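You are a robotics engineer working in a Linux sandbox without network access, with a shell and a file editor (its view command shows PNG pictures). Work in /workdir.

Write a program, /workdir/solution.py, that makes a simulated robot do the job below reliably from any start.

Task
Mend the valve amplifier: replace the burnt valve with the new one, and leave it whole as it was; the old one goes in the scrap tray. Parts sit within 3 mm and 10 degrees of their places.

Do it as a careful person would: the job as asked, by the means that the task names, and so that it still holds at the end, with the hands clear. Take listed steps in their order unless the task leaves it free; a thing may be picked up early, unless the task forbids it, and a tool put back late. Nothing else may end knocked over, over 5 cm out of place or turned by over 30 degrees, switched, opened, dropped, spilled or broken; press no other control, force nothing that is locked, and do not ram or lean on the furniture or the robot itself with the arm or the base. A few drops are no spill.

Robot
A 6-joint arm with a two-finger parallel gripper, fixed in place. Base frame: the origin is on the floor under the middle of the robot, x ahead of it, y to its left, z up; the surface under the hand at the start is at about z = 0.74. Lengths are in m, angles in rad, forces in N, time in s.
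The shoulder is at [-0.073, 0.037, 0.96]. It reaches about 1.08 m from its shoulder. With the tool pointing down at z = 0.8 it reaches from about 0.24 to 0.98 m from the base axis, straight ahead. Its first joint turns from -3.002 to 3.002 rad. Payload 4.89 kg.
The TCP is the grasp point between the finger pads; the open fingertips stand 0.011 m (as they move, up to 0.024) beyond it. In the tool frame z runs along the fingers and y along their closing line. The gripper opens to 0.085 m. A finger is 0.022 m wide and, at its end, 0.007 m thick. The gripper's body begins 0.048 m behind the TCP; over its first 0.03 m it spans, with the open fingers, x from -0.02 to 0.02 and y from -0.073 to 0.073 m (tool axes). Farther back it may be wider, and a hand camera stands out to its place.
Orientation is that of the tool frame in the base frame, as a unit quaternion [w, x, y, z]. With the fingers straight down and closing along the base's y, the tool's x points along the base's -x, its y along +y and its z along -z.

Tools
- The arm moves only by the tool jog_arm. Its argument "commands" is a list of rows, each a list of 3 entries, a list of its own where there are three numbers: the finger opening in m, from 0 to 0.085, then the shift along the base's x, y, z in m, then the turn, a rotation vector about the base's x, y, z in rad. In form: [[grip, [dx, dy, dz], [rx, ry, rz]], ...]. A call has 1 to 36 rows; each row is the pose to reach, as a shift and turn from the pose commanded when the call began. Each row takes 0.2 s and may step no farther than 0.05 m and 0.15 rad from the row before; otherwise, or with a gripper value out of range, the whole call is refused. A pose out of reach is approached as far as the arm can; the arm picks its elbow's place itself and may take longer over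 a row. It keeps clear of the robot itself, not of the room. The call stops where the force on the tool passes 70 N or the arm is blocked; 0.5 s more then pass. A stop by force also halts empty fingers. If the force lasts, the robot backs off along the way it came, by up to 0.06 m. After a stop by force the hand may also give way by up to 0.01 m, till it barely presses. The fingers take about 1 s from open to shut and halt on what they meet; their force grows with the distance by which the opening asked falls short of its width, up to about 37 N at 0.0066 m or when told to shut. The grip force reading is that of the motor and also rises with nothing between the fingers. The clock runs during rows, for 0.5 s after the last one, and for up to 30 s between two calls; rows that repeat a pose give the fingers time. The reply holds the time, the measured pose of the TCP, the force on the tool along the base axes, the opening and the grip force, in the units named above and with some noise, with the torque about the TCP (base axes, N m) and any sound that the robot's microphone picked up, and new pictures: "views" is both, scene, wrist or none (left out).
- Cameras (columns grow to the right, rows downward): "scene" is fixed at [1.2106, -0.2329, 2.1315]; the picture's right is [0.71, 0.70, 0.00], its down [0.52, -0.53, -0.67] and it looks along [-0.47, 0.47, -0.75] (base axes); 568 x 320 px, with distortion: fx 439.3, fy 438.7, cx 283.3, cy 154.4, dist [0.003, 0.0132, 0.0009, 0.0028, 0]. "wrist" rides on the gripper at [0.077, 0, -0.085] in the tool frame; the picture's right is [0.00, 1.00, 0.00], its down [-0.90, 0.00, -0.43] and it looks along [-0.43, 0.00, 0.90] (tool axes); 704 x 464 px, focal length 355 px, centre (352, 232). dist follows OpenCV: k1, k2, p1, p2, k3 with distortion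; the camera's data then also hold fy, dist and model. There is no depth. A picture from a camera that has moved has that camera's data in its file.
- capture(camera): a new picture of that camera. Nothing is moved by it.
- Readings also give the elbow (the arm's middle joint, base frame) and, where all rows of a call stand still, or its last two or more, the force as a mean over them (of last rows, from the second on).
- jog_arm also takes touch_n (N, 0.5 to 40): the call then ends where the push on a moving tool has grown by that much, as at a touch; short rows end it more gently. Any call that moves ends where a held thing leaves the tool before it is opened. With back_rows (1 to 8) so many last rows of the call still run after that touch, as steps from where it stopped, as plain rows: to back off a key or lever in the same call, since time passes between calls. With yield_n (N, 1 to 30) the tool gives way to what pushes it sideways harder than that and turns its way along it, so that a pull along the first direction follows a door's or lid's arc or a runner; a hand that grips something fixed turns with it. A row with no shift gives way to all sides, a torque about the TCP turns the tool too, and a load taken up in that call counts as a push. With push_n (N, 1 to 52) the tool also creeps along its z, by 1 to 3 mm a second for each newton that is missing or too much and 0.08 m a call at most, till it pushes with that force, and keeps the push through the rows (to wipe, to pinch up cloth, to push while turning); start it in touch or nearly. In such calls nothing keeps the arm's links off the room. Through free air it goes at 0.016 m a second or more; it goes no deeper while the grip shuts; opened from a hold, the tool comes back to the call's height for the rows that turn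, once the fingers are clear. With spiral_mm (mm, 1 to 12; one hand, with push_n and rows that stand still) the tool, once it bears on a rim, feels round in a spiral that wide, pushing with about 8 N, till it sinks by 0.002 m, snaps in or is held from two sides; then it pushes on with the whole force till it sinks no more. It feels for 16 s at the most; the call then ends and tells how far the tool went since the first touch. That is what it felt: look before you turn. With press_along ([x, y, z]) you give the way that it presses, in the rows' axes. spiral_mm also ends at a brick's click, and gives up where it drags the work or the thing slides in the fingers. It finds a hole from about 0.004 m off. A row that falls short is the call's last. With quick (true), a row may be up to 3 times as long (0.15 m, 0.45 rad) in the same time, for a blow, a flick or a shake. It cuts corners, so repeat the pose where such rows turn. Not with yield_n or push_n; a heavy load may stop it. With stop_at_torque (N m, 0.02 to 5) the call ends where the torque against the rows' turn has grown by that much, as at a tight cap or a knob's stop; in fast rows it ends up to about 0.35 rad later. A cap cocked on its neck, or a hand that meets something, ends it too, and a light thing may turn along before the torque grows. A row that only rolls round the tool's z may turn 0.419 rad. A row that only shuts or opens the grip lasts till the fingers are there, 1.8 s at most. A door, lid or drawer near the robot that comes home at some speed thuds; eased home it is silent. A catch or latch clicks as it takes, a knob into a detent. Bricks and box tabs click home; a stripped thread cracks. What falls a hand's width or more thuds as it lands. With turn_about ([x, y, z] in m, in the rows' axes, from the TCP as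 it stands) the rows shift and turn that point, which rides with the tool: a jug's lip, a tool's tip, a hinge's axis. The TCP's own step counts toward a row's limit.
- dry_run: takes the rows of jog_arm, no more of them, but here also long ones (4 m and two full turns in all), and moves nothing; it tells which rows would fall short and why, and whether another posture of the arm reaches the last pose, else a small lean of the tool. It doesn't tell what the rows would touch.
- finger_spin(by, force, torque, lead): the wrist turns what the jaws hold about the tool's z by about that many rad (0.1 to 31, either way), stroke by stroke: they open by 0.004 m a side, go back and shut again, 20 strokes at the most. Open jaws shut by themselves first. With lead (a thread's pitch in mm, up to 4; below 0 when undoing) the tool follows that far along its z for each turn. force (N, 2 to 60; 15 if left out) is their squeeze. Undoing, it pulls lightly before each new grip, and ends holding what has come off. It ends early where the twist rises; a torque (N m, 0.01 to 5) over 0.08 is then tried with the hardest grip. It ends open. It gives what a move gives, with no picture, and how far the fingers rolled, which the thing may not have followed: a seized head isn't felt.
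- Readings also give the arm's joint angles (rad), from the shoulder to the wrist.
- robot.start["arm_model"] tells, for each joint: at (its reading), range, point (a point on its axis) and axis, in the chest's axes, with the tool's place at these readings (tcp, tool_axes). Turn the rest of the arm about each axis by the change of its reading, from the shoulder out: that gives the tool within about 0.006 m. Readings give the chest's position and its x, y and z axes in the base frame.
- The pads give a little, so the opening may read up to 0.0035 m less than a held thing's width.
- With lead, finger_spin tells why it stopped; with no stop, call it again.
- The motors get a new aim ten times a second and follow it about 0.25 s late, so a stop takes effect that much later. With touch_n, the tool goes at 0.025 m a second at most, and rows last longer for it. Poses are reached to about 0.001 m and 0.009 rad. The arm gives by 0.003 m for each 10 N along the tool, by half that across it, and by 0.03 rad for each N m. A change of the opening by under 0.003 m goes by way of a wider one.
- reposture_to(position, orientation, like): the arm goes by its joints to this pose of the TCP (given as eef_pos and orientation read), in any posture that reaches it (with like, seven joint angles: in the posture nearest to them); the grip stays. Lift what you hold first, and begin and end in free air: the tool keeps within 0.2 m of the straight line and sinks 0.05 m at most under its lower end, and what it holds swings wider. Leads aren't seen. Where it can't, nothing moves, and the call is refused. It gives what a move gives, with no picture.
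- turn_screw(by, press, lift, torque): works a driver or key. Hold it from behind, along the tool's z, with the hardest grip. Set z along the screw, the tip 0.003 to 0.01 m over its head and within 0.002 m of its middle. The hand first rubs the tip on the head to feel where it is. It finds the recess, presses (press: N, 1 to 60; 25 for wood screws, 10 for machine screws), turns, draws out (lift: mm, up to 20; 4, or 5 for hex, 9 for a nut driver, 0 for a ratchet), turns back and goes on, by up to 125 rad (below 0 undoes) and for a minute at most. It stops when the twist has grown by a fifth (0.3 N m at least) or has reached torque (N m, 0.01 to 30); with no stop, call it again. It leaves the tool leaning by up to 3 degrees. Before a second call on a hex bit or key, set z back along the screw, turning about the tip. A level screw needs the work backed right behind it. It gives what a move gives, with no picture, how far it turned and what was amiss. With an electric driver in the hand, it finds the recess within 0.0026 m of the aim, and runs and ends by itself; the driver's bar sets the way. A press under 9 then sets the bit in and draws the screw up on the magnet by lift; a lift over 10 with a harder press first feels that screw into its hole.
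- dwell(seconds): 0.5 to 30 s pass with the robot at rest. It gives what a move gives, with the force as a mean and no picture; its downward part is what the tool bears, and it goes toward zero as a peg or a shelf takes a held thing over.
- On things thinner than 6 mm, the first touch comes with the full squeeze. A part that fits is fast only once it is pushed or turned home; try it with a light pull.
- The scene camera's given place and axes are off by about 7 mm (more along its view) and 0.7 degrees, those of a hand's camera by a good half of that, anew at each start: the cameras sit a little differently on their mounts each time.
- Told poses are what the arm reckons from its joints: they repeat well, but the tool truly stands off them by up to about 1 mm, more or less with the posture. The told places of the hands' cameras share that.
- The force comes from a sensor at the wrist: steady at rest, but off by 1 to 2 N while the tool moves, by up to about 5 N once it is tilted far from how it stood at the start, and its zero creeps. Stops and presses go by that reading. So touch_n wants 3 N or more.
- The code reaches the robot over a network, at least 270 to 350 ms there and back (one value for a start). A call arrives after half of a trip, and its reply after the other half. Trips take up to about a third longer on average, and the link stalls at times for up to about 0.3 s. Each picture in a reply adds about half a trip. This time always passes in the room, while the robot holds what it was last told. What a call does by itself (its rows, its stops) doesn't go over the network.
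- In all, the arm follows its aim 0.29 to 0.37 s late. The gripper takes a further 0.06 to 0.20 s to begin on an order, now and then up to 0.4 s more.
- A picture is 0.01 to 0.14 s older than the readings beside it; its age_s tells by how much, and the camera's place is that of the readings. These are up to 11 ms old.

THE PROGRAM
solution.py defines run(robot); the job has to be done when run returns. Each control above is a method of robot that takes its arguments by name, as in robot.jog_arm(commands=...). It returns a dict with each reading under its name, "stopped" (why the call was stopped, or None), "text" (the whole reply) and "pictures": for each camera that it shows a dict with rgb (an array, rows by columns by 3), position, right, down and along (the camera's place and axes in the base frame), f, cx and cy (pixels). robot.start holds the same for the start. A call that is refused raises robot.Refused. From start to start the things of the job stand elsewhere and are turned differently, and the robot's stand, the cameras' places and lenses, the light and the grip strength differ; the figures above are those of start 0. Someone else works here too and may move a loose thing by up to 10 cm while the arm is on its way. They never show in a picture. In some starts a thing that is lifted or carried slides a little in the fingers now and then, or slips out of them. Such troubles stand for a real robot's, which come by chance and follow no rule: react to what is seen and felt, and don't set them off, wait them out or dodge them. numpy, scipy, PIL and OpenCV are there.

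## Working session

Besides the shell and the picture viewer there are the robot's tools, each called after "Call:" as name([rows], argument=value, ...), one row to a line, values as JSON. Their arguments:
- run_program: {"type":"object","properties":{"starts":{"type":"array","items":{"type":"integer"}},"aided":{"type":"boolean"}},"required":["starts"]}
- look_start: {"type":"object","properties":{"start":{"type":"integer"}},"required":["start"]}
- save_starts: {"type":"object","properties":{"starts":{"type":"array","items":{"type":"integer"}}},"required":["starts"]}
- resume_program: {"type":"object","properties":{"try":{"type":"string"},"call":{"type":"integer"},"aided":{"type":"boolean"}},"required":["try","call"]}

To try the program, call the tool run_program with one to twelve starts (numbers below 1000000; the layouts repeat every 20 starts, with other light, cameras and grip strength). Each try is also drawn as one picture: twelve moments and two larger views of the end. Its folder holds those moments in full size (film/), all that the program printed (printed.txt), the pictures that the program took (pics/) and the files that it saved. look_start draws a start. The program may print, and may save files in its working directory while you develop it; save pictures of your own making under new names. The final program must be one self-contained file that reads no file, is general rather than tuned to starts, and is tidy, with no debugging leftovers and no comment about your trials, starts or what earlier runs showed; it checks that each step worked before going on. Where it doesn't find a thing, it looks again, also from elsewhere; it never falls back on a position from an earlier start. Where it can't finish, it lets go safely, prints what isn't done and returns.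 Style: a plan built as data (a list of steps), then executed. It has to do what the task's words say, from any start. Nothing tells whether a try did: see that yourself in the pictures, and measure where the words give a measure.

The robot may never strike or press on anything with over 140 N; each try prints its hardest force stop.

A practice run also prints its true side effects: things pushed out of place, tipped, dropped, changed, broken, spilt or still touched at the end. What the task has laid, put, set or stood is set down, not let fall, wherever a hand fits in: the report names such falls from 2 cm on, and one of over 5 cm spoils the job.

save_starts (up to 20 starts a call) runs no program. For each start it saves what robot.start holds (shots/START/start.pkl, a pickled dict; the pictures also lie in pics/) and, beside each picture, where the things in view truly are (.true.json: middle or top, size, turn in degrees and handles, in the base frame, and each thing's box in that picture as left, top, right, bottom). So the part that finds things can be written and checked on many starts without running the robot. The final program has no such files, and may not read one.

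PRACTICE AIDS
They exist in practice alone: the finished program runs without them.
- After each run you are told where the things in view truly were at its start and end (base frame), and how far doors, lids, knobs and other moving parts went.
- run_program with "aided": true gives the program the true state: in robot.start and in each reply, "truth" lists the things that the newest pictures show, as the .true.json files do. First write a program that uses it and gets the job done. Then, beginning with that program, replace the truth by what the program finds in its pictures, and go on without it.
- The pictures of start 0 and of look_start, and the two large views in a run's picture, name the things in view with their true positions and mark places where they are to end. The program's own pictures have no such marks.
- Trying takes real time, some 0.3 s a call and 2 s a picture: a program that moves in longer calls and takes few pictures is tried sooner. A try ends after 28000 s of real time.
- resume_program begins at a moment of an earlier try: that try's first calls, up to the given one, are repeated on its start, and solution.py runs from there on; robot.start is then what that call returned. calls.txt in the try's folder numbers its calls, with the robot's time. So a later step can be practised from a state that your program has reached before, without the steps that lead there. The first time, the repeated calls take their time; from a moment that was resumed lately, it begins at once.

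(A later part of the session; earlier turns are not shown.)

View /tmp/a.png

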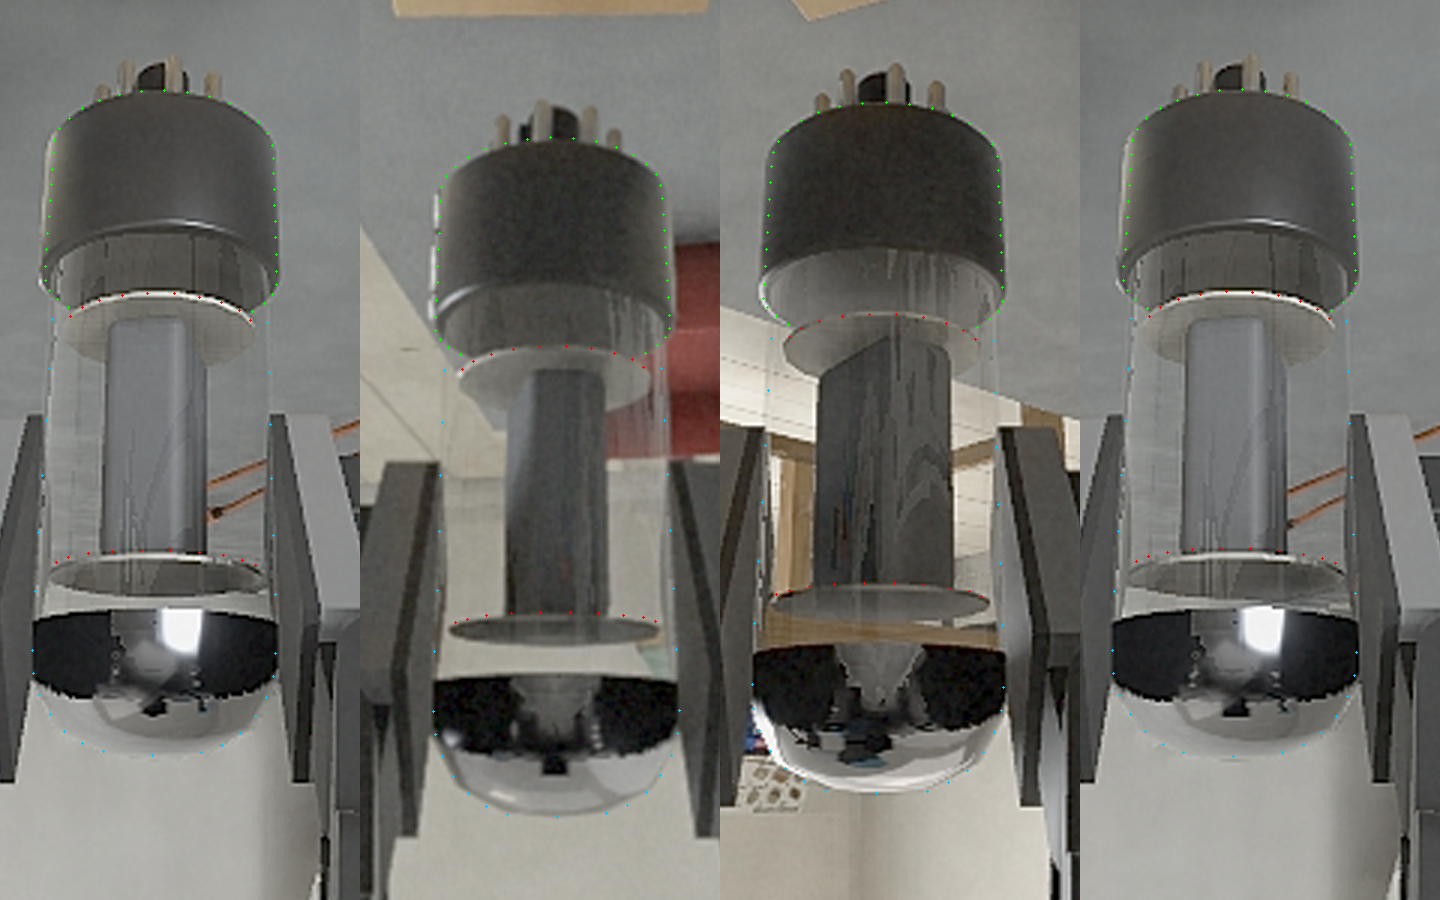

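```bash
cd /workdir && ls && wc -l src/*.py && cat src/00_head.py src/10_outline.py src/20_models.py src/25_hand.py
```

```text
dev
pics
runs
shots
solution.py
src
start0
   85 src/00_head.py
   74 src/10_outline.py
  125 src/20_models.py
   57 src/25_hand.py
  146 src/30_view.py
  172 src/40_find.py
  131 src/50_arm.py
  224 src/60_job.py
  143 src/70_handle.py
  238 src/80_steps.py
 1395 total
"""Replace the burnt valve of a valve amplifier.

Things are found by fitting their outlines to wrist pictures, moves are checked
against a box model of the bench, and the job is the list PLAN at the end.
Lengths are in m and angles in rad; a pose is a 4 x 4 matrix in the base frame.
"""
from dataclasses import dataclass
from functools import lru_cache, partial
from itertools import product
from typing import Callable

import cv2
import numpy as np
from numpy.linalg import inv, norm
from scipy import ndimage
from scipy.spatial.transform import Rotation

X, Y, Z = np.eye(3)
QUARTER = np.pi / 2


class Setback(Exception):
    """A step did not go as meant; it may be tried again after a fresh look."""


# ------------------------------------------------------------------- poses

def shift(x=0.0, y=0.0, z=0.0):
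    pose = np.eye(4)
    pose[:3, 3] = x, y, z
    return pose


def turn(vector):
    pose = np.eye(4)
    pose[:3, :3] = cv2.Rodrigues(np.asarray(vector, float))[0]
    return pose


def twist(six):
    return shift(*six[:3]) @ turn(six[3:])


def untwist(pose):
    return np.r_[pose[:3, 3], Rotation.from_matrix(pose[:3, :3]).as_rotvec()]


def placed(pose, points):
    return np.asarray(points) @ pose[:3, :3].T + pose[:3, 3]


def wrap(angle):
    return (angle + np.pi) % (2 * np.pi) - np.pi


def heading(vector):
    return np.arctan2(vector[1], vector[0])


def tilt(pose):
    return np.arccos(np.clip(pose[2, 2], -1, 1))


def apart(a, b):
    return norm(a[:3, 3] - b[:3, 3])


def around(count):
    return np.arange(count) * 2 * np.pi / count


def levelled(pose):
    return shift(*pose[:3, 3]) @ turn(Z * heading(pose[:3, 0]))


def hand_pose(point, look, pitch=0.0, roll=0.0):
    """Fingers down, the camera facing the heading `look`; pitch swings the fingers that way."""
    return shift(*point) @ turn(Z * look) @ turn(-Y * pitch) @ turn(X * roll) @ turn(Y * np.pi)


def hand_angles(pose):
    upright = (pose @ turn(Y * np.pi))[:3, :3]
    return Rotation.from_matrix(upright).as_euler("ZYX") * (1, -1, 1)


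# ---------------------------------------------------------------- outlines
# An outline has one row for each edge point: its place, tangent and outward
# direction, the picture layer that shows it, and its sign (1: inside higher).

BRIGHT, DARK, EITHER, WARM = (0, 1), (0, -1), (0, 0), (1, 1)


def edges(points, tangents, outward, kind):
    rows = np.empty((len(points), 11))
    rows[:, :3], rows[:, 3:6], rows[:, 6:9], rows[:, 9:] = points, tangents, outward, kind
    return rows


def line(start, end, outward, kind, count):
    span = np.subtract(end, start)
    shares = (np.arange(count)[:, None] + 0.5) / count
    return edges(start + shares * span, span / norm(span), outward, kind)


def arc(centre, radius, middle, half, kind, count):
    angles = middle + half * ((np.arange(count) + 0.5) * 2 / count - 1)
    cos, sin = np.cos(angles)[:, None], np.sin(angles)[:, None]
    return edges(centre + radius * (cos * X + sin * Y), cos * Y - sin * X, cos * X + sin * Y, kind)


def polygon(corners, kind, counts):
    corners = np.asarray(corners, float)
    return np.vstack([line(a, b, (a + b) / 2 - corners.mean(0), kind, count)
                      for a, b, count in zip(corners, np.roll(corners, -1, 0), counts)])


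def drum(eye, radius, low, high, kind, count):
    """Silhouette of a cylinder about the z axis."""
    facing = heading(eye)
    half = np.arccos(min(1.0, radius / max(norm(eye[:2]), 1e-6)))
    parts = []
    for height, end_seen in ((low, eye[2] < low), (high, eye[2] > high)):
        middle, width = (facing + np.pi, np.pi - half) if end_seen else (facing, half)
        parts.append(arc(Z * height, radius, middle, width, kind, round(count * width / QUARTER)))
    for angle in (facing - half, facing + half) if half > 0 else ():
        out = np.array([np.cos(angle), np.sin(angle), 0])
        parts.append(line(radius * out + Z * low, radius * out + Z * high, out, kind, count // 2))
    return np.vstack(parts)


def dome(eye, height, radius, rise, kind, count):
    """Silhouette of a blunt dome on the z axis."""
    sight = eye - Z * height
    sine = radius / norm(sight)
    sight = sight / norm(sight)
    side = np.array([-np.sin(heading(sight)), np.cos(heading(sight)), 0])
    other = np.cross(sight, side)
    cos, sin = np.cos(around(count))[:, None], np.sin(around(count))[:, None]
    out = sine * sight + np.sqrt(1 - sine ** 2) * (cos * side + sin * other)
    shoulder = (radius - rise) * out * (1, 1, 0) / norm(out[:, :2], axis=1, keepdims=True)
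    return edges(Z * height + shoulder + rise * out, cos * other - sin * side, out, kind)[out[:, 2] > 0]


def block(eye, low, high, kind, pitch, inset=0.0):
    """Silhouette of a box, without `inset` at the ends of its level edges."""
    bounds = np.array([low, high], float)
    seen = np.array([eye < bounds[0], eye > bounds[1]])
    parts = []
    for along, i, j in product(range(3), (0, 1), (0, 1)):
        a, b = (along + 1) % 3, (along + 2) % 3
        if seen[i, a] != seen[j, b]:
            ends, out = bounds.copy(), np.zeros(3)
            ends[:, a], ends[:, b] = bounds[i, a], bounds[j, b]
            ends[:, along] += (inset, -inset) if along < 2 else 0
            out[a], out[b] = 2 * i - 1, 2 * j - 1
            parts.append(line(*ends, out, kind, round(np.ptp(ends[:, along]) / pitch)))
    return np.vstack(parts)


# ------------------------------------------------------------------- parts
# Each part's frame lies at its foot. The amplifier's lies under its middle
# socket, with the front and the arrows towards -y; a valve's stripe faces -y.

BENCH = 0.74
DECK = 0.056                    # top of the chassis
SOCKETS = (-0.058, 0.0, 0.058)  # along the amplifier's x
SOCKET_TOP = 0.060
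SPIGOT = 0.014                  # what a valve sinks into a socket or the stand
VALVE_RADIUS, GLASS_RADIUS = 0.0156, 0.0142
COLLAR, DOME = 0.023, 0.078     # middles of a valve's black base and of its dome
VALVE_MIDDLE = 0.046
CAGE = np.array([0.0875, 0.0274, 0.096])    # half length, half width, height
KNOB, KNOB_RADIUS = 0.1095, 0.011
TRAY = np.array([0.070, 0.0425, 0.032])
TRAY_FLOOR = 0.004
STAND = np.array([0.035, 0.030, 0.024])
LEAFLET_LEAN = turn(X * -0.3)
CAGE_ON_SIDE = turn(X * -QUARTER)
VALVE_ON_SIDE = turn(X * -(QUARTER + 0.03))

# Solids are lists of rounded boxes: low corner, high corner, rounding.
AMPLIFIER_SOLID = [((-0.125, -0.035, 0), (0.125, 0.116, DECK), 0),
                   ((-0.005, -0.050, 0.015), (0.100, -0.035, 0.045), 0),       # controls
                   ((-0.111, 0.050, DECK), (0.111, 0.116, 0.120), 0),          # transformers
                   ((-0.098, 0, DECK), (-0.098, 0, 0.069), 0.003),             # the cage's pins
                   ((0.098, 0, DECK), (0.098, 0, 0.069), 0.003)]
CAGE_SOLID = [(CAGE * (-1, -1, 0), CAGE, 0),
              ((-0.107, -0.010, 0), (0.107, 0.010, 0.012), 0),
              (Z * KNOB, Z * KNOB, KNOB_RADIUS)]
VALVE_SOLID = [(Z * SPIGOT, Z * DOME, VALVE_RADIUS)]
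TRAY_SOLID = [(TRAY * low, TRAY * high, 0.003) for low, high in (
    ((-1, -1, 0), (-1, 1, 1)), ((1, -1, 0), (1, 1, 1)), ((-1, -1, 0), (1, -1, 1)), ((-1, 1, 0), (1, 1, 1)))]
STAND_SOLID = [(STAND * (-1, -1, 0), STAND, 0)]
LEAFLET_SOLID = [((-0.21, 0, 0), (0.21, 0.25, 0.28), 0.008)]
BENCH_SOLID = [((-2, -2, -0.1), (2, 2, 0), 0)]
ROBOT_SOLID = [((-0.25, -0.25, -1), (0.15, 0.12, -0.16), 0.025), (-Z, 0 * Z, 0.06)]   # from its shoulder


def cage_outline(eye):
    body = block(eye, (-0.085, -CAGE[1], 0.0064), (0.085, *CAGE[1:]), DARK, 0.007)
    lid = polygon(CAGE * [(-1, -1, 1), (1, -1, 1), (1, 1, 1), (-1, 1, 1)], DARK, (24, 8, 24, 8))
    lid[((eye - lid[:, :3]) * lid[:, 6:9]).sum(1) > 0, 9:] = EITHER
    parts = [body[body[:, 2] < CAGE[2]], lid]
    if eye[2] > KNOB - 0.3 * abs(eye[1]):
        parts.append(drum(eye, KNOB_RADIUS, KNOB - 0.0055, KNOB + 0.0055, BRIGHT, 12))
    return np.vstack(parts)


def chassis_outline(eye):
    """The front panel and the top of the capacitor."""
    can = np.array([0.006, 0.085, 0.106])
    panel = [(x, -0.034, z) for x, z in ((-0.125, 0.007), (0.125, 0.007), (0.125, DECK), (-0.125, DECK))]
    parts = []
    if eye[1] > -0.06 - 0.2 * eye[2]:
        parts.append(arc(can, 0.0163, heading(can - eye), 1.5, BRIGHT, 14))
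    if eye[1] < -0.06:
        parts.append(polygon(panel, BRIGHT, (24, 8, 36, 8)))
    return np.vstack(parts)


def caged_amplifier_outline(eye):
    cage = cage_outline(eye - Z * DECK)
    cage = cage[cage[:, 2] > 0.007]
    cage[:, 2] += DECK
    return np.vstack([chassis_outline(eye), cage])


def open_amplifier_outline(eye):
    """The chassis with its arrows and the near rims of its sockets."""
    arrow = np.array([(-0.004, -0.0264, DECK), (0.004, -0.0264, DECK), (0, -0.018, DECK)])
    parts = [chassis_outline(eye)]
    for x in SOCKETS:
        parts += [polygon(arrow + X * x, BRIGHT, (4, 4, 4)),
                  arc((x, 0, DECK + 0.0003), 0.0173, heading(eye - X * x), 1.3, BRIGHT, 14)]
    return np.vstack(parts)


def in_sight(rows, eye, heights, radius):
    """The rows that are not hidden behind balls at these heights on the z axis."""
    rays = (eye - rows[:, :3]) / norm(eye - rows[:, :3], axis=1, keepdims=True)
    to_balls = np.outer(heights, Z)[:, None] - rows[:, :3]
    ahead = (to_balls * rays).sum(2)
    return rows[~((ahead > 0) & ((to_balls ** 2).sum(2) - ahead ** 2 < radius ** 2)).any(0)]


def glass_outline(eye):
    rows = drum(eye, GLASS_RADIUS, 0.036, DOME, EITHER, 12)
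    return np.vstack([rows[rows[:, 5] == 1], dome(eye, 0.081, 0.0141, 0.011, EITHER, 28)])


def valve_outline(eye):
    base = drum(eye, VALVE_RADIUS, 0.013, 0.0333, DARK, 16)
    discs = [arc(Z * height, 0.0125, heading(eye), 1.3, BRIGHT, 10) for height in (0.0406, 0.0717)]
    return np.vstack([in_sight(base, eye, (0.046, 0.062, DOME), 0.0135),
                      in_sight(np.vstack(discs), eye, (DOME + 0.007,), 0.010), glass_outline(eye)])


def striped_valve_outline(eye):
    stripe = [(0.0017 * side, -0.016, z) for side, z in ((-1, 0.0146), (1, 0.0146), (1, 0.033), (-1, 0.033))]
    return np.vstack([valve_outline(eye), in_sight(polygon(stripe, BRIGHT, (4, 7, 4, 7)), eye, (0.034, 0.05), 0.015)])


def burnt_valve_outline(eye):
    base = drum(eye, VALVE_RADIUS, 0.013, 0.0333, EITHER, 12)
    return np.vstack([in_sight(base, eye, (0.038, 0.05, 0.064, DOME), GLASS_RADIUS),
                      arc(Z * 0.034, GLASS_RADIUS, heading(eye), 1.0, EITHER, 8),
                      arc(Z * DOME, GLASS_RADIUS, heading(eye), 1.2, EITHER, 12), glass_outline(eye)])


def tray_outline(eye):
    return block(eye, TRAY * (-1, -1, 0.3), TRAY, WARM, 0.005, inset=0.012)


def stand_outline(eye):
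    return np.vstack([block(eye, STAND * (-1, -1, 0), STAND, WARM, 0.005),
                      arc(Z * STAND[2], 0.0108, 0, np.pi, DARK, 30)])


def leaflet_outline(_):
    """The foot and the sides of the card."""
    return np.vstack([line(-0.21 * X, 0.21 * X, -Z, BRIGHT, 40)]
                     + [line(end * X, end * X + 0.2 * Z, end * X, BRIGHT, 20) for end in (-0.21, 0.21)])


# -------------------------------------------------------------------- hand

CAMERA = shift(0.077, 0, -0.085) @ turn(Y * -0.4451) @ turn(Z * QUARTER)
WRIST = 0.242                   # from the TCP back to the last joint but one
WIDE, READY = 0.085, 0.042      # finger openings for looking and for going round a part


def fingertip(opening):
    """How far the fingertips stand beyond the TCP."""
    return np.sqrt(0.0571 ** 2 - (opening / 2 - 0.0049) ** 2) - 0.032


def finger_balls(opening):
    """Balls (x, y, z, radius in the tool frame) that fill the fingers and their links."""
    tip, inner = fingertip(opening), opening / 2
    balls = [(x, inner + 0.0037, tip - back, 0.004)
             for x in (-0.0075, 0, 0.0075) for back in np.arange(0.0035, 0.04, 0.0055)]
    for x in (-0.007, 0.007):
        balls += [(x, inner + out, tip - back, radius) for out, back, radius in (
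            (0.009, 0.024, 0.005), (0.009, 0.032, 0.005), (0.009, 0.044, 0.009), (0.017, 0.047, 0.008))]
        balls += list(np.linspace((x, inner + 0.025, tip - 0.051, 0.008), (x, 0.059, -0.080, 0.011), 5))
        balls += list(np.linspace((2 * x, inner + 0.009, tip - 0.046, 0.006), (2 * x, 0.013, -0.080, 0.007), 5))
    return np.vstack([balls, np.multiply(balls, (1, -1, 1, 1))])


@lru_cache
def hand_balls(opening):
    """The fingers, the camera with its bracket, and the gripper's body up to the wrist."""
    camera = [(*placed(CAMERA, (x, y, -0.011)), 0.020) for x, y in product((-0.011, 0.011), repeat=2)]
    body = [(0, 0, -back, 0.050) for back in np.arange(0.11, 0.28, 0.03)]
    return np.vstack([finger_balls(opening), camera, (0.055, 0, -0.118, 0.028), body])


def pad_outline(opening):
    """The light sides of the two finger pads, in the tool frame."""
    pad = np.array([(0.011, opening / 2 + out, fingertip(opening) - back) for out, back in
                    ((0.0014, 0.0385), (0.0067, 0.0385), (0.0067, 0.0045), (0.0014, 0.0045))])
    return np.vstack([polygon(pad * (1, side, 1), BRIGHT, (4, 10, 0, 10)) for side in (1, -1)])


def grip(height, pitch, depth):
    """The hand in a part's frame, pinching its axis at `height`, `depth` beyond the TCP."""
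    return hand_pose(Z * height, QUARTER, pitch) @ shift(z=-depth)


def either_way(grips):
    return [pose @ turn(Z * half) for half in (0, np.pi) for pose in grips]


KNOB_GRIPS = either_way([grip(KNOB, 0, 0.013)])
SLANTED_KNOB_GRIPS = either_way([grip(KNOB + 0.001, pitch, 0.018) for pitch in (0.8, 0.6, 1.0, 0.4, 1.2, 1.4)])
TOP_GRIPS = [turn(Z * yaw) @ grip(0.079, 0, 0) for yaw in (0, 0.3, -0.3, 0.6, -0.6)]
SLANTED_GRIPS = [grip(0.062, pitch, 0.018) for pitch in (0.7, 0.85, 0.55, 1.0)]
CROSS_GRIPS = either_way([grip(height, QUARTER + lean, 0.017)
                          for height in (0.05, 0.064, COLLAR) for lean in (0, -0.4, 0.4)])
```

```bash
cd /workdir && cat src/30_view.py src/40_find.py
```

```text
# ---------------------------------------------------------------- pictures

class View:
    """A wrist picture. `mounting` is the shared correction of the camera's told pose."""

    def __init__(self, picture, opening, mounting):
        axes = np.column_stack([picture[name] for name in ("right", "down", "along")])
        self.told = shift(*picture["position"]) @ turn(Rotation.from_matrix(axes).as_rotvec())
        self.hand = self.told @ inv(CAMERA)
        self.pads = lambda _: pad_outline(opening)
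        self.mounting = mounting
        self.focal = picture["f"]
        self.centre = np.array([picture["cx"], picture["cy"]]) - 0.5
        self.rgb = cv2.GaussianBlur(np.asarray(picture["rgb"], np.float32), (0, 0), 0.7)
        self.grey = self.rgb.mean(2)
        red, _, blue = np.moveaxis(self.rgb, 2, 0)
        self.layers = np.stack([self.grey, 60 + 120 * (red - blue) / (red + blue + 20)])
        fingers = np.zeros(self.grey.shape, np.uint8)
        for *centre, radius in finger_balls(opening):
            point = placed(self.hand, centre)
            size = 1.25 * radius * self.scale(point)
            cv2.circle(fingers, np.rint(self.project(point)).astype(int).tolist(), int(size), 1, -1)
        self.unblocked = np.pad(fingers[3:-3, 3:-3] == 0, 3)

    @property
    def camera(self):
        return self.told @ self.mounting

    def project(self, points):
        camera = self.camera
        local = (points - camera[:3, 3]) @ camera[:3, :3]
        return local[..., :2] / np.maximum(local[..., 2:], 1e-3) * self.focal + self.centre

    def on_level(self, pixel, height):
        camera = self.camera
        ray = camera[:3, :3] @ np.append((pixel - self.centre) / self.focal, 1)
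        return camera[:3, 3] + ray * (height - camera[2, 3]) / min(ray[2], -1e-3)

    def scale(self, point):
        """Pixels to a metre at this point."""
        return self.focal / max(placed(inv(self.camera), point)[2], 0.05)

    def nearest(self, pixels):
        """Index of the picture's nearest pixels."""
        cell = np.clip(np.rint(pixels), 0, np.subtract(self.grey.shape[::-1], 1)).astype(int)
        return cell[..., 1], cell[..., 0]

    def shows(self, points):
        return self.unblocked[self.nearest(self.project(points))]

    def sample(self, layer, pixels):
        where = np.broadcast_arrays(layer, pixels[..., 1], pixels[..., 0])
        return ndimage.map_coordinates(self.layers, where, order=1, mode="nearest")

    def trace(self, outline, pose):
        """The outline of a thing at this pose, with its pixels and their outward normals."""
        rows = outline(placed(inv(pose), self.camera[:3, 3]))
        pixels = self.project(placed(pose, rows[:, :3]))
        along = self.project(placed(pose, rows[:, :3] + 1e-4 * rows[:, 3:6])) - pixels
        out = self.project(placed(pose, rows[:, :3] + 1e-4 * rows[:, 6:9])) - pixels
        normals = along[:, ::-1] * (1, -1) / (norm(along, axis=1, keepdims=True) + 1e-12)
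        return rows, pixels, normals * np.sign((normals * out).sum(1, keepdims=True))

    def match(self, outline, pose, reach):
        """Edges within `reach` pixels: model points, pixels, normals, and how many were sought."""
        rows, pixels, normals = self.trace(outline, pose)
        steps = np.arange(-reach - 1.5, reach + 1.6, 0.5)
        profile = self.sample(rows[:, 9:10], pixels[:, None] + steps[:, None] * normals[:, None])
        fall = signed(profile[:, :-4] - profile[:, 4:], rows[:, 10:11])
        before, peak, after, steps = fall[:, :-2], fall[:, 1:-1], fall[:, 2:], steps[3:-3]
        distinct = (peak >= before) & (peak > after) & (peak > 2 + 0.04 * profile[:, 3:-3])
        peaks = np.arange(len(rows)), np.argmax(distinct * peak / (1 + (steps / reach) ** 2), 1)
        bend = np.minimum(before[peaks] - 2 * peak[peaks] + after[peaks], -1e-6)
        offset = steps[peaks[1]] + 0.25 * (before[peaks] - after[peaks]) / bend
        sought = self.unblocked[self.nearest(pixels)]
        found = sought & distinct[peaks]
        targets = pixels + offset[:, None] * normals
        return rows[found, :3], targets[found], normals[found], sought.sum()


def signed(fall, sign):
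    return np.where(sign == 0, np.abs(fall), sign * fall)


def refine(views, outline, guess, freedom, reaches=(6, 4, 3, 2, 2), calibrate=False):
    """Fit a pose to the edges in the views; `freedom` is its spread along and about its own axes.

    With `calibrate` the camera's mounting is fitted too, with the finger pads as
    fixed marks. Returns the pose and the share of the outline that lies on an edge.
    """
    spread = np.r_[freedom, np.repeat((0.005, 0.008), 3) * calibrate]
    mounting = views[0].mounting
    first = mounting.copy()
    state = np.zeros(12)

    def sights(trial):
        mounting[:] = first @ twist((trial * spread)[6:])
        return ([(view, outline, guess @ twist((trial * spread)[:6])) for view in views]
                + [(view, view.pads, view.hand) for view in views if calibrate])

    def misses(trial):
        return np.concatenate([((view.project(placed(pose, points)) - pixels) * normals).sum(1)
                               for (view, _, pose), (points, pixels, normals, _) in zip(sights(trial), matches)])

    for reach in reaches:
        matches = [view.match(shape, pose, reach) for view, shape, pose in sights(state)]
        miss = misses(state)
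        slopes = np.column_stack([(misses(state + 0.01 * unit) - miss) / 0.01 if free else 0 * miss
                                  for unit, free in zip(np.eye(12), spread)])
        change = np.zeros(12)
        for softness in np.geomspace(reach, reach / 4, 6):
            weighted = slopes.T / (1 + ((miss + slopes @ change) / softness) ** 2) / softness ** 2 / 4
            change = -np.linalg.solve(weighted @ slopes + np.eye(12), weighted @ miss + state)
        state += change
        miss = misses(state)
    sought = sum(match[3] for match in matches)
    return guess @ twist((state * spread)[:6]), (np.abs(miss) < 1.2).sum() / max(sought, 30)


def search(views, outline, guesses, span, pitch, freedom, keep=3, plane=(X, Y)):
    """Slide the guesses in a plane by up to `span` and refine the best few."""
    steps = np.arange(-span, span + pitch / 2, pitch)
    slides = np.array(list(product(steps, steps))) @ plane
    scored = []
    for guess in guesses:
        total, count = np.zeros((2, len(slides)))
        for view in views:
            rows, _, normals = view.trace(outline, guess)
            pixels = view.project(placed(guess, rows[:, :3]) + slides[:, None])
            gap = normals * max(1.5, 0.7 * pitch * view.scale(guess[:3, 3]))
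            inner, outer = (view.layers[(rows[:, 9].astype(int), *view.nearest(pixels + side))]
                            for side in (-gap, gap))
            contrast = signed(inner - outer, rows[:, 10]) / (inner + outer + 20)
            seen = view.unblocked[view.nearest(pixels)]
            total += (np.clip(contrast, -0.2, 0.2) / 0.2 * seen).sum(1)
            count += seen.sum(1) + 0.3 * (~seen).sum(1)
        slide = np.argmax(total / count)
        scored.append((shift(*slides[slide]) @ guess, (total / count)[slide]))
    return ranked([refine(views, outline, pose, freedom) for pose, _ in ranked(scored)[:keep]])


def ranked(fits):
    """Pairs of a pose and its score, the best first."""
    return sorted(fits, key=lambda fit: -fit[1])


# ---------------------------------------------------------- finding things

# Freedoms for refine(), along and about a thing's own axes.
FLAT = (0.01, 0.01, 0.0002, 0.002, 0.002, 0.2)
LYING = (0.01, 0.0002, 0.01, 0.002, 0.2, 0)
LOOSE = (0.01, 0.01, 0.01, 0.1, 0.1, 0.2)
HELD = (0.003, 0.003, 0.002, 0.06, 0.06, 0.2)
STEADY = (0.003, 0.003, 0, 0, 0, 0.002)


def resting(pose):
    """The freedom of a thing that can only slide on what bears it."""
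    return FLAT if tilt(pose) < 0.8 else LYING


def blobs(views, weights, level, radius, count):
    """Places on a level where a mix of the colours stands out from its surroundings."""
    pitch = radius / 4
    steps = np.arange(-0.5, 0.5, pitch)
    found = []
    for view in views:
        grid = view.on_level(view.centre, level) + steps[:, None, None] * X + steps[:, None] * Y
        pixels = view.project(grid).astype(np.float32)
        flat = cv2.remap(np.log(view.rgb + 15) @ np.float32(weights), pixels, None,
                         cv2.INTER_LINEAR, borderMode=cv2.BORDER_REPLICATE)
        flat = cv2.GaussianBlur(flat, (0, 0), 1.5)
        ring = [np.roll(flat, (round(8 * np.cos(a)), round(8 * np.sin(a))), (0, 1)) for a in around(12)]
        height = (flat - np.sort(ring, 0)[8]) * view.shows(grid)
        peaks = (height == ndimage.maximum_filter(height, 7)) & (height > 0.1)
        found += sorted(zip(height[peaks], grid[peaks]), key=lambda peak: -peak[0])[:count]
    places = []
    for _, place in sorted(found, key=lambda peak: -peak[0]):
        if all(norm(place - other) > radius / 2 for other in places):
            places.append(place)
    return places


def best(fits, least):
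    """The best of the ranked poses, or None if it has less support than `least`."""
    return fits[0][0] if fits and fits[0][1] >= least else None


def reddest_place(picture):
    """Where on the bench the scene camera sees something like the red tray."""
    steps = np.arange(-1, 1, 0.01)
    grid = np.array(list(product(steps, steps, [BENCH + TRAY[2] / 2])))
    right, down, along = ((grid - picture["position"]) @ picture[axis] for axis in ("right", "down", "along"))
    pixels = picture["f"] * np.array([down, right]) / np.maximum(along, 1e-3) + [[picture["cy"]], [picture["cx"]]]
    redness = ndimage.map_coordinates(np.log(picture["rgb"] + 15.0) @ (1, -1.5, 0.5), pixels, order=1)
    return grid[np.argmax(ndimage.gaussian_filter(redness.reshape(len(steps), -1), 3))]


def find_caged_amplifier(view):
    """Found by the cage's knob; the chassis tells the front from the back."""
    knobs = blobs([view], (1, 1, -1), BENCH + DECK + KNOB, KNOB_RADIUS, 4)
    guesses = [shift(*knob[:2], BENCH) @ turn(Z * yaw) for knob in knobs for yaw in around(72)]
    fits = search([view], caged_amplifier_outline, guesses, 0.004, 0.004, LOOSE)
    pose = best(ranked([refine([view], chassis_outline, pose @ turn(Z * half), FLAT)
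                        for pose, support in fits if support > 0.5 for half in (0, np.pi)]), 0.55)
    return None if pose is None else shift(z=BENCH - pose[2, 3]) @ levelled(pose)


def find_nearby(views, outline, pose, pitch):
    """Likely poses of a thing that stands on the bench roughly at this pose."""
    here = shift(*pose[:3, 3])
    guesses = [here @ turn(Z * yaw) @ inv(here) @ pose for yaw in np.arange(-0.5, 0.51, 0.05)]
    return search(views, outline, guesses, 0.12, pitch, FLAT)


def find_tray(views):
    guesses = [shift(*place[:2], BENCH) @ turn(Z * yaw / 2)
               for place in blobs(views, (1, -1, 0), BENCH + 0.02, 0.05, 2) for yaw in around(24)]
    return best(search(views, tray_outline, guesses, 0.03, 0.005, FLAT), 0.45)


def find_stand(views):
    guesses = [shift(*place[:2], BENCH) @ turn(Z * yaw / 2)
               for place in blobs(views, (0, 1, -1), BENCH + 0.02, 0.035, 3) for yaw in around(18)]
    return best(search(views, stand_outline, guesses, 0.024, 0.004, FLAT), 0.45)


def find_cages(views, floor, allowed):
    """Likely poses of the cage, standing or on its side on this floor."""
    fits = []
    for rest, level, yaws, freedom in ((np.eye(4), KNOB, around(36) / 2, FLAT),
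                                       (CAGE_ON_SIDE, CAGE[1], around(72), LYING)):
        guesses = [shift(*knob) @ turn(Z * yaw) @ rest @ shift(z=-KNOB) for knob in
                   filter(allowed, blobs(views, (2, 1, -2), floor + level, KNOB_RADIUS, 8)) for yaw in yaws]
        fits += search(views, cage_outline, guesses, 0.004, 0.004, freedom)
    return fits


def find_valves(outline, mark, weights, views, floor, allowed):
    """Likely poses of a valve, standing or lying; at the height `mark` its colour stands out."""
    fits = []
    for rest, level, yaws, span, freedom in ((np.eye(4), mark, [0], 0.018, FLAT),
                                             (VALVE_ON_SIDE, VALVE_RADIUS, around(30), 0.008, LYING)):
        guesses = [shift(*place) @ turn(Z * yaw) @ rest @ shift(z=-mark) for place in
                   filter(allowed, blobs(views, weights, floor + level, VALVE_RADIUS, 30)) for yaw in yaws]
        fits += search(views, outline, guesses, span, 0.002, freedom, keep=8)
    return fits


def find_stripe(view, valve):
    """The valve's pose turned about its axis so that -y meets its white stripe, or None."""
    angles = around(180)
    out = np.column_stack([np.sin(angles), -np.cos(angles), 0 * angles])
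    points = out[:, None] * VALVE_RADIUS + np.outer(np.linspace(0.019, 0.031, 7), Z)
    sight = placed(inv(valve), view.camera[:3, 3]) - points[:, 3]
    seen = ((sight * out).sum(1) > 0.2 * norm(sight, axis=1)) & view.shows(placed(valve, points)).all(1)
    shade = np.log(np.median(view.sample(0, view.project(placed(valve, points))), 1) + 10)
    beside = np.maximum(np.roll(shade, 6), np.roll(shade, -6))
    ridge = (ndimage.uniform_filter1d(shade, 3, mode="wrap") - beside) * seen
    return valve @ turn(Z * angles[np.argmax(ridge)]) if ridge.max() > 0.35 else None


def find_burnt_socket(view, sockets):
    """The index of the socket whose valve is clearly the brownest, or None."""
    glass = np.array(list(product((-0.006, 0, 0.006), [-0.012], np.linspace(0.04, 0.065, 6))))
    warmth = np.array([np.median(view.sample(1, view.project(placed(socket, glass)))) for socket in sockets])
    return np.argmax(warmth) if warmth.max() > np.median(warmth) + 10 else None


class BenchMap:
    """Where the bench is, and how far each of its places is from whatever lies on it."""

    CELL = 0.005

    def __init__(self, views, amplifier):
        steps = np.arange(-0.9, 0.9, self.CELL)
        self.grid = amplifier[:3, 3] + steps[:, None, None] * X + steps[:, None] * Y
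        apron = placed(amplifier, list(product(np.arange(-0.25, 0.2, 0.01), np.arange(-0.18, -0.07, 0.01), [0])))
        seen, bare = np.zeros((2, len(steps), len(steps)))
        for view in views:
            samples = np.vstack([apron, self.grid[bare > 0]])
            shade = np.log(cv2.GaussianBlur(view.rgb, (0, 0), 1.2) + 10)
            shade -= shade[..., 1:2] * (1, 0, 1)
            shade -= np.median(shade[view.nearest(view.project(samples[view.shows(samples)]))], 0)
            plain = ((np.abs(shade) < (0.07, 0.45, 0.07))
                     & (ndimage.morphological_gradient(shade, (5, 5, 1)) < 0.15)).all(2)
            shown = view.shows(self.grid)
            seen += shown
            bare += shown & plain[view.nearest(view.project(self.grid))]
        patches, _ = ndimage.label(ndimage.binary_opening((bare == seen) & (seen > 0), iterations=2))
        touching = patches[self.cells(apron)]
        free = np.isin(patches, touching[touching > 0])
        if not free.any():
            raise Setback("no bare bench is in sight")
        self.middle = self.grid[free].mean(0)
        self.rim = cv2.convexHull(self.grid[free, :2].astype(np.float32))
        self.room = self.CELL * (ndimage.distance_transform_edt(free) - ndimage.distance_transform_edt(~free))

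    def cells(self, points):
        cell = np.rint((points - self.grid[0, 0]) / self.CELL).astype(int).clip(0, len(self.grid) - 1)
        return cell[..., 0], cell[..., 1]

    def holds(self, point):
        return cv2.pointPolygonTest(self.rim, point[:2].tolist(), True) > -0.02

    def spots(self, half_length, half_width, near):
        """Poses with bare bench for this far around them; the roomiest and nearest first."""
        patch = list(product(np.linspace(-half_length, half_length, 9), np.linspace(-half_width, half_width, 9), [0]))
        places = self.grid[::4, ::4][self.room[::4, ::4] > 0.04]
        scored = []
        for yaw in (0, QUARTER):
            facing = turn(Z * (heading(near[:3, 0]) + yaw))
            room = self.room[self.cells(places[:, None] + placed(facing, patch))].min(1)
            scores = np.minimum(room, 0.1) - 0.08 * norm(places - near[:3, 3], axis=1)
            scored += [(shift(*place) @ facing, score) for place, score in zip(places[room > 0.015], scores[room > 0.015])]
        return [pose for pose, _ in ranked(scored)]
```

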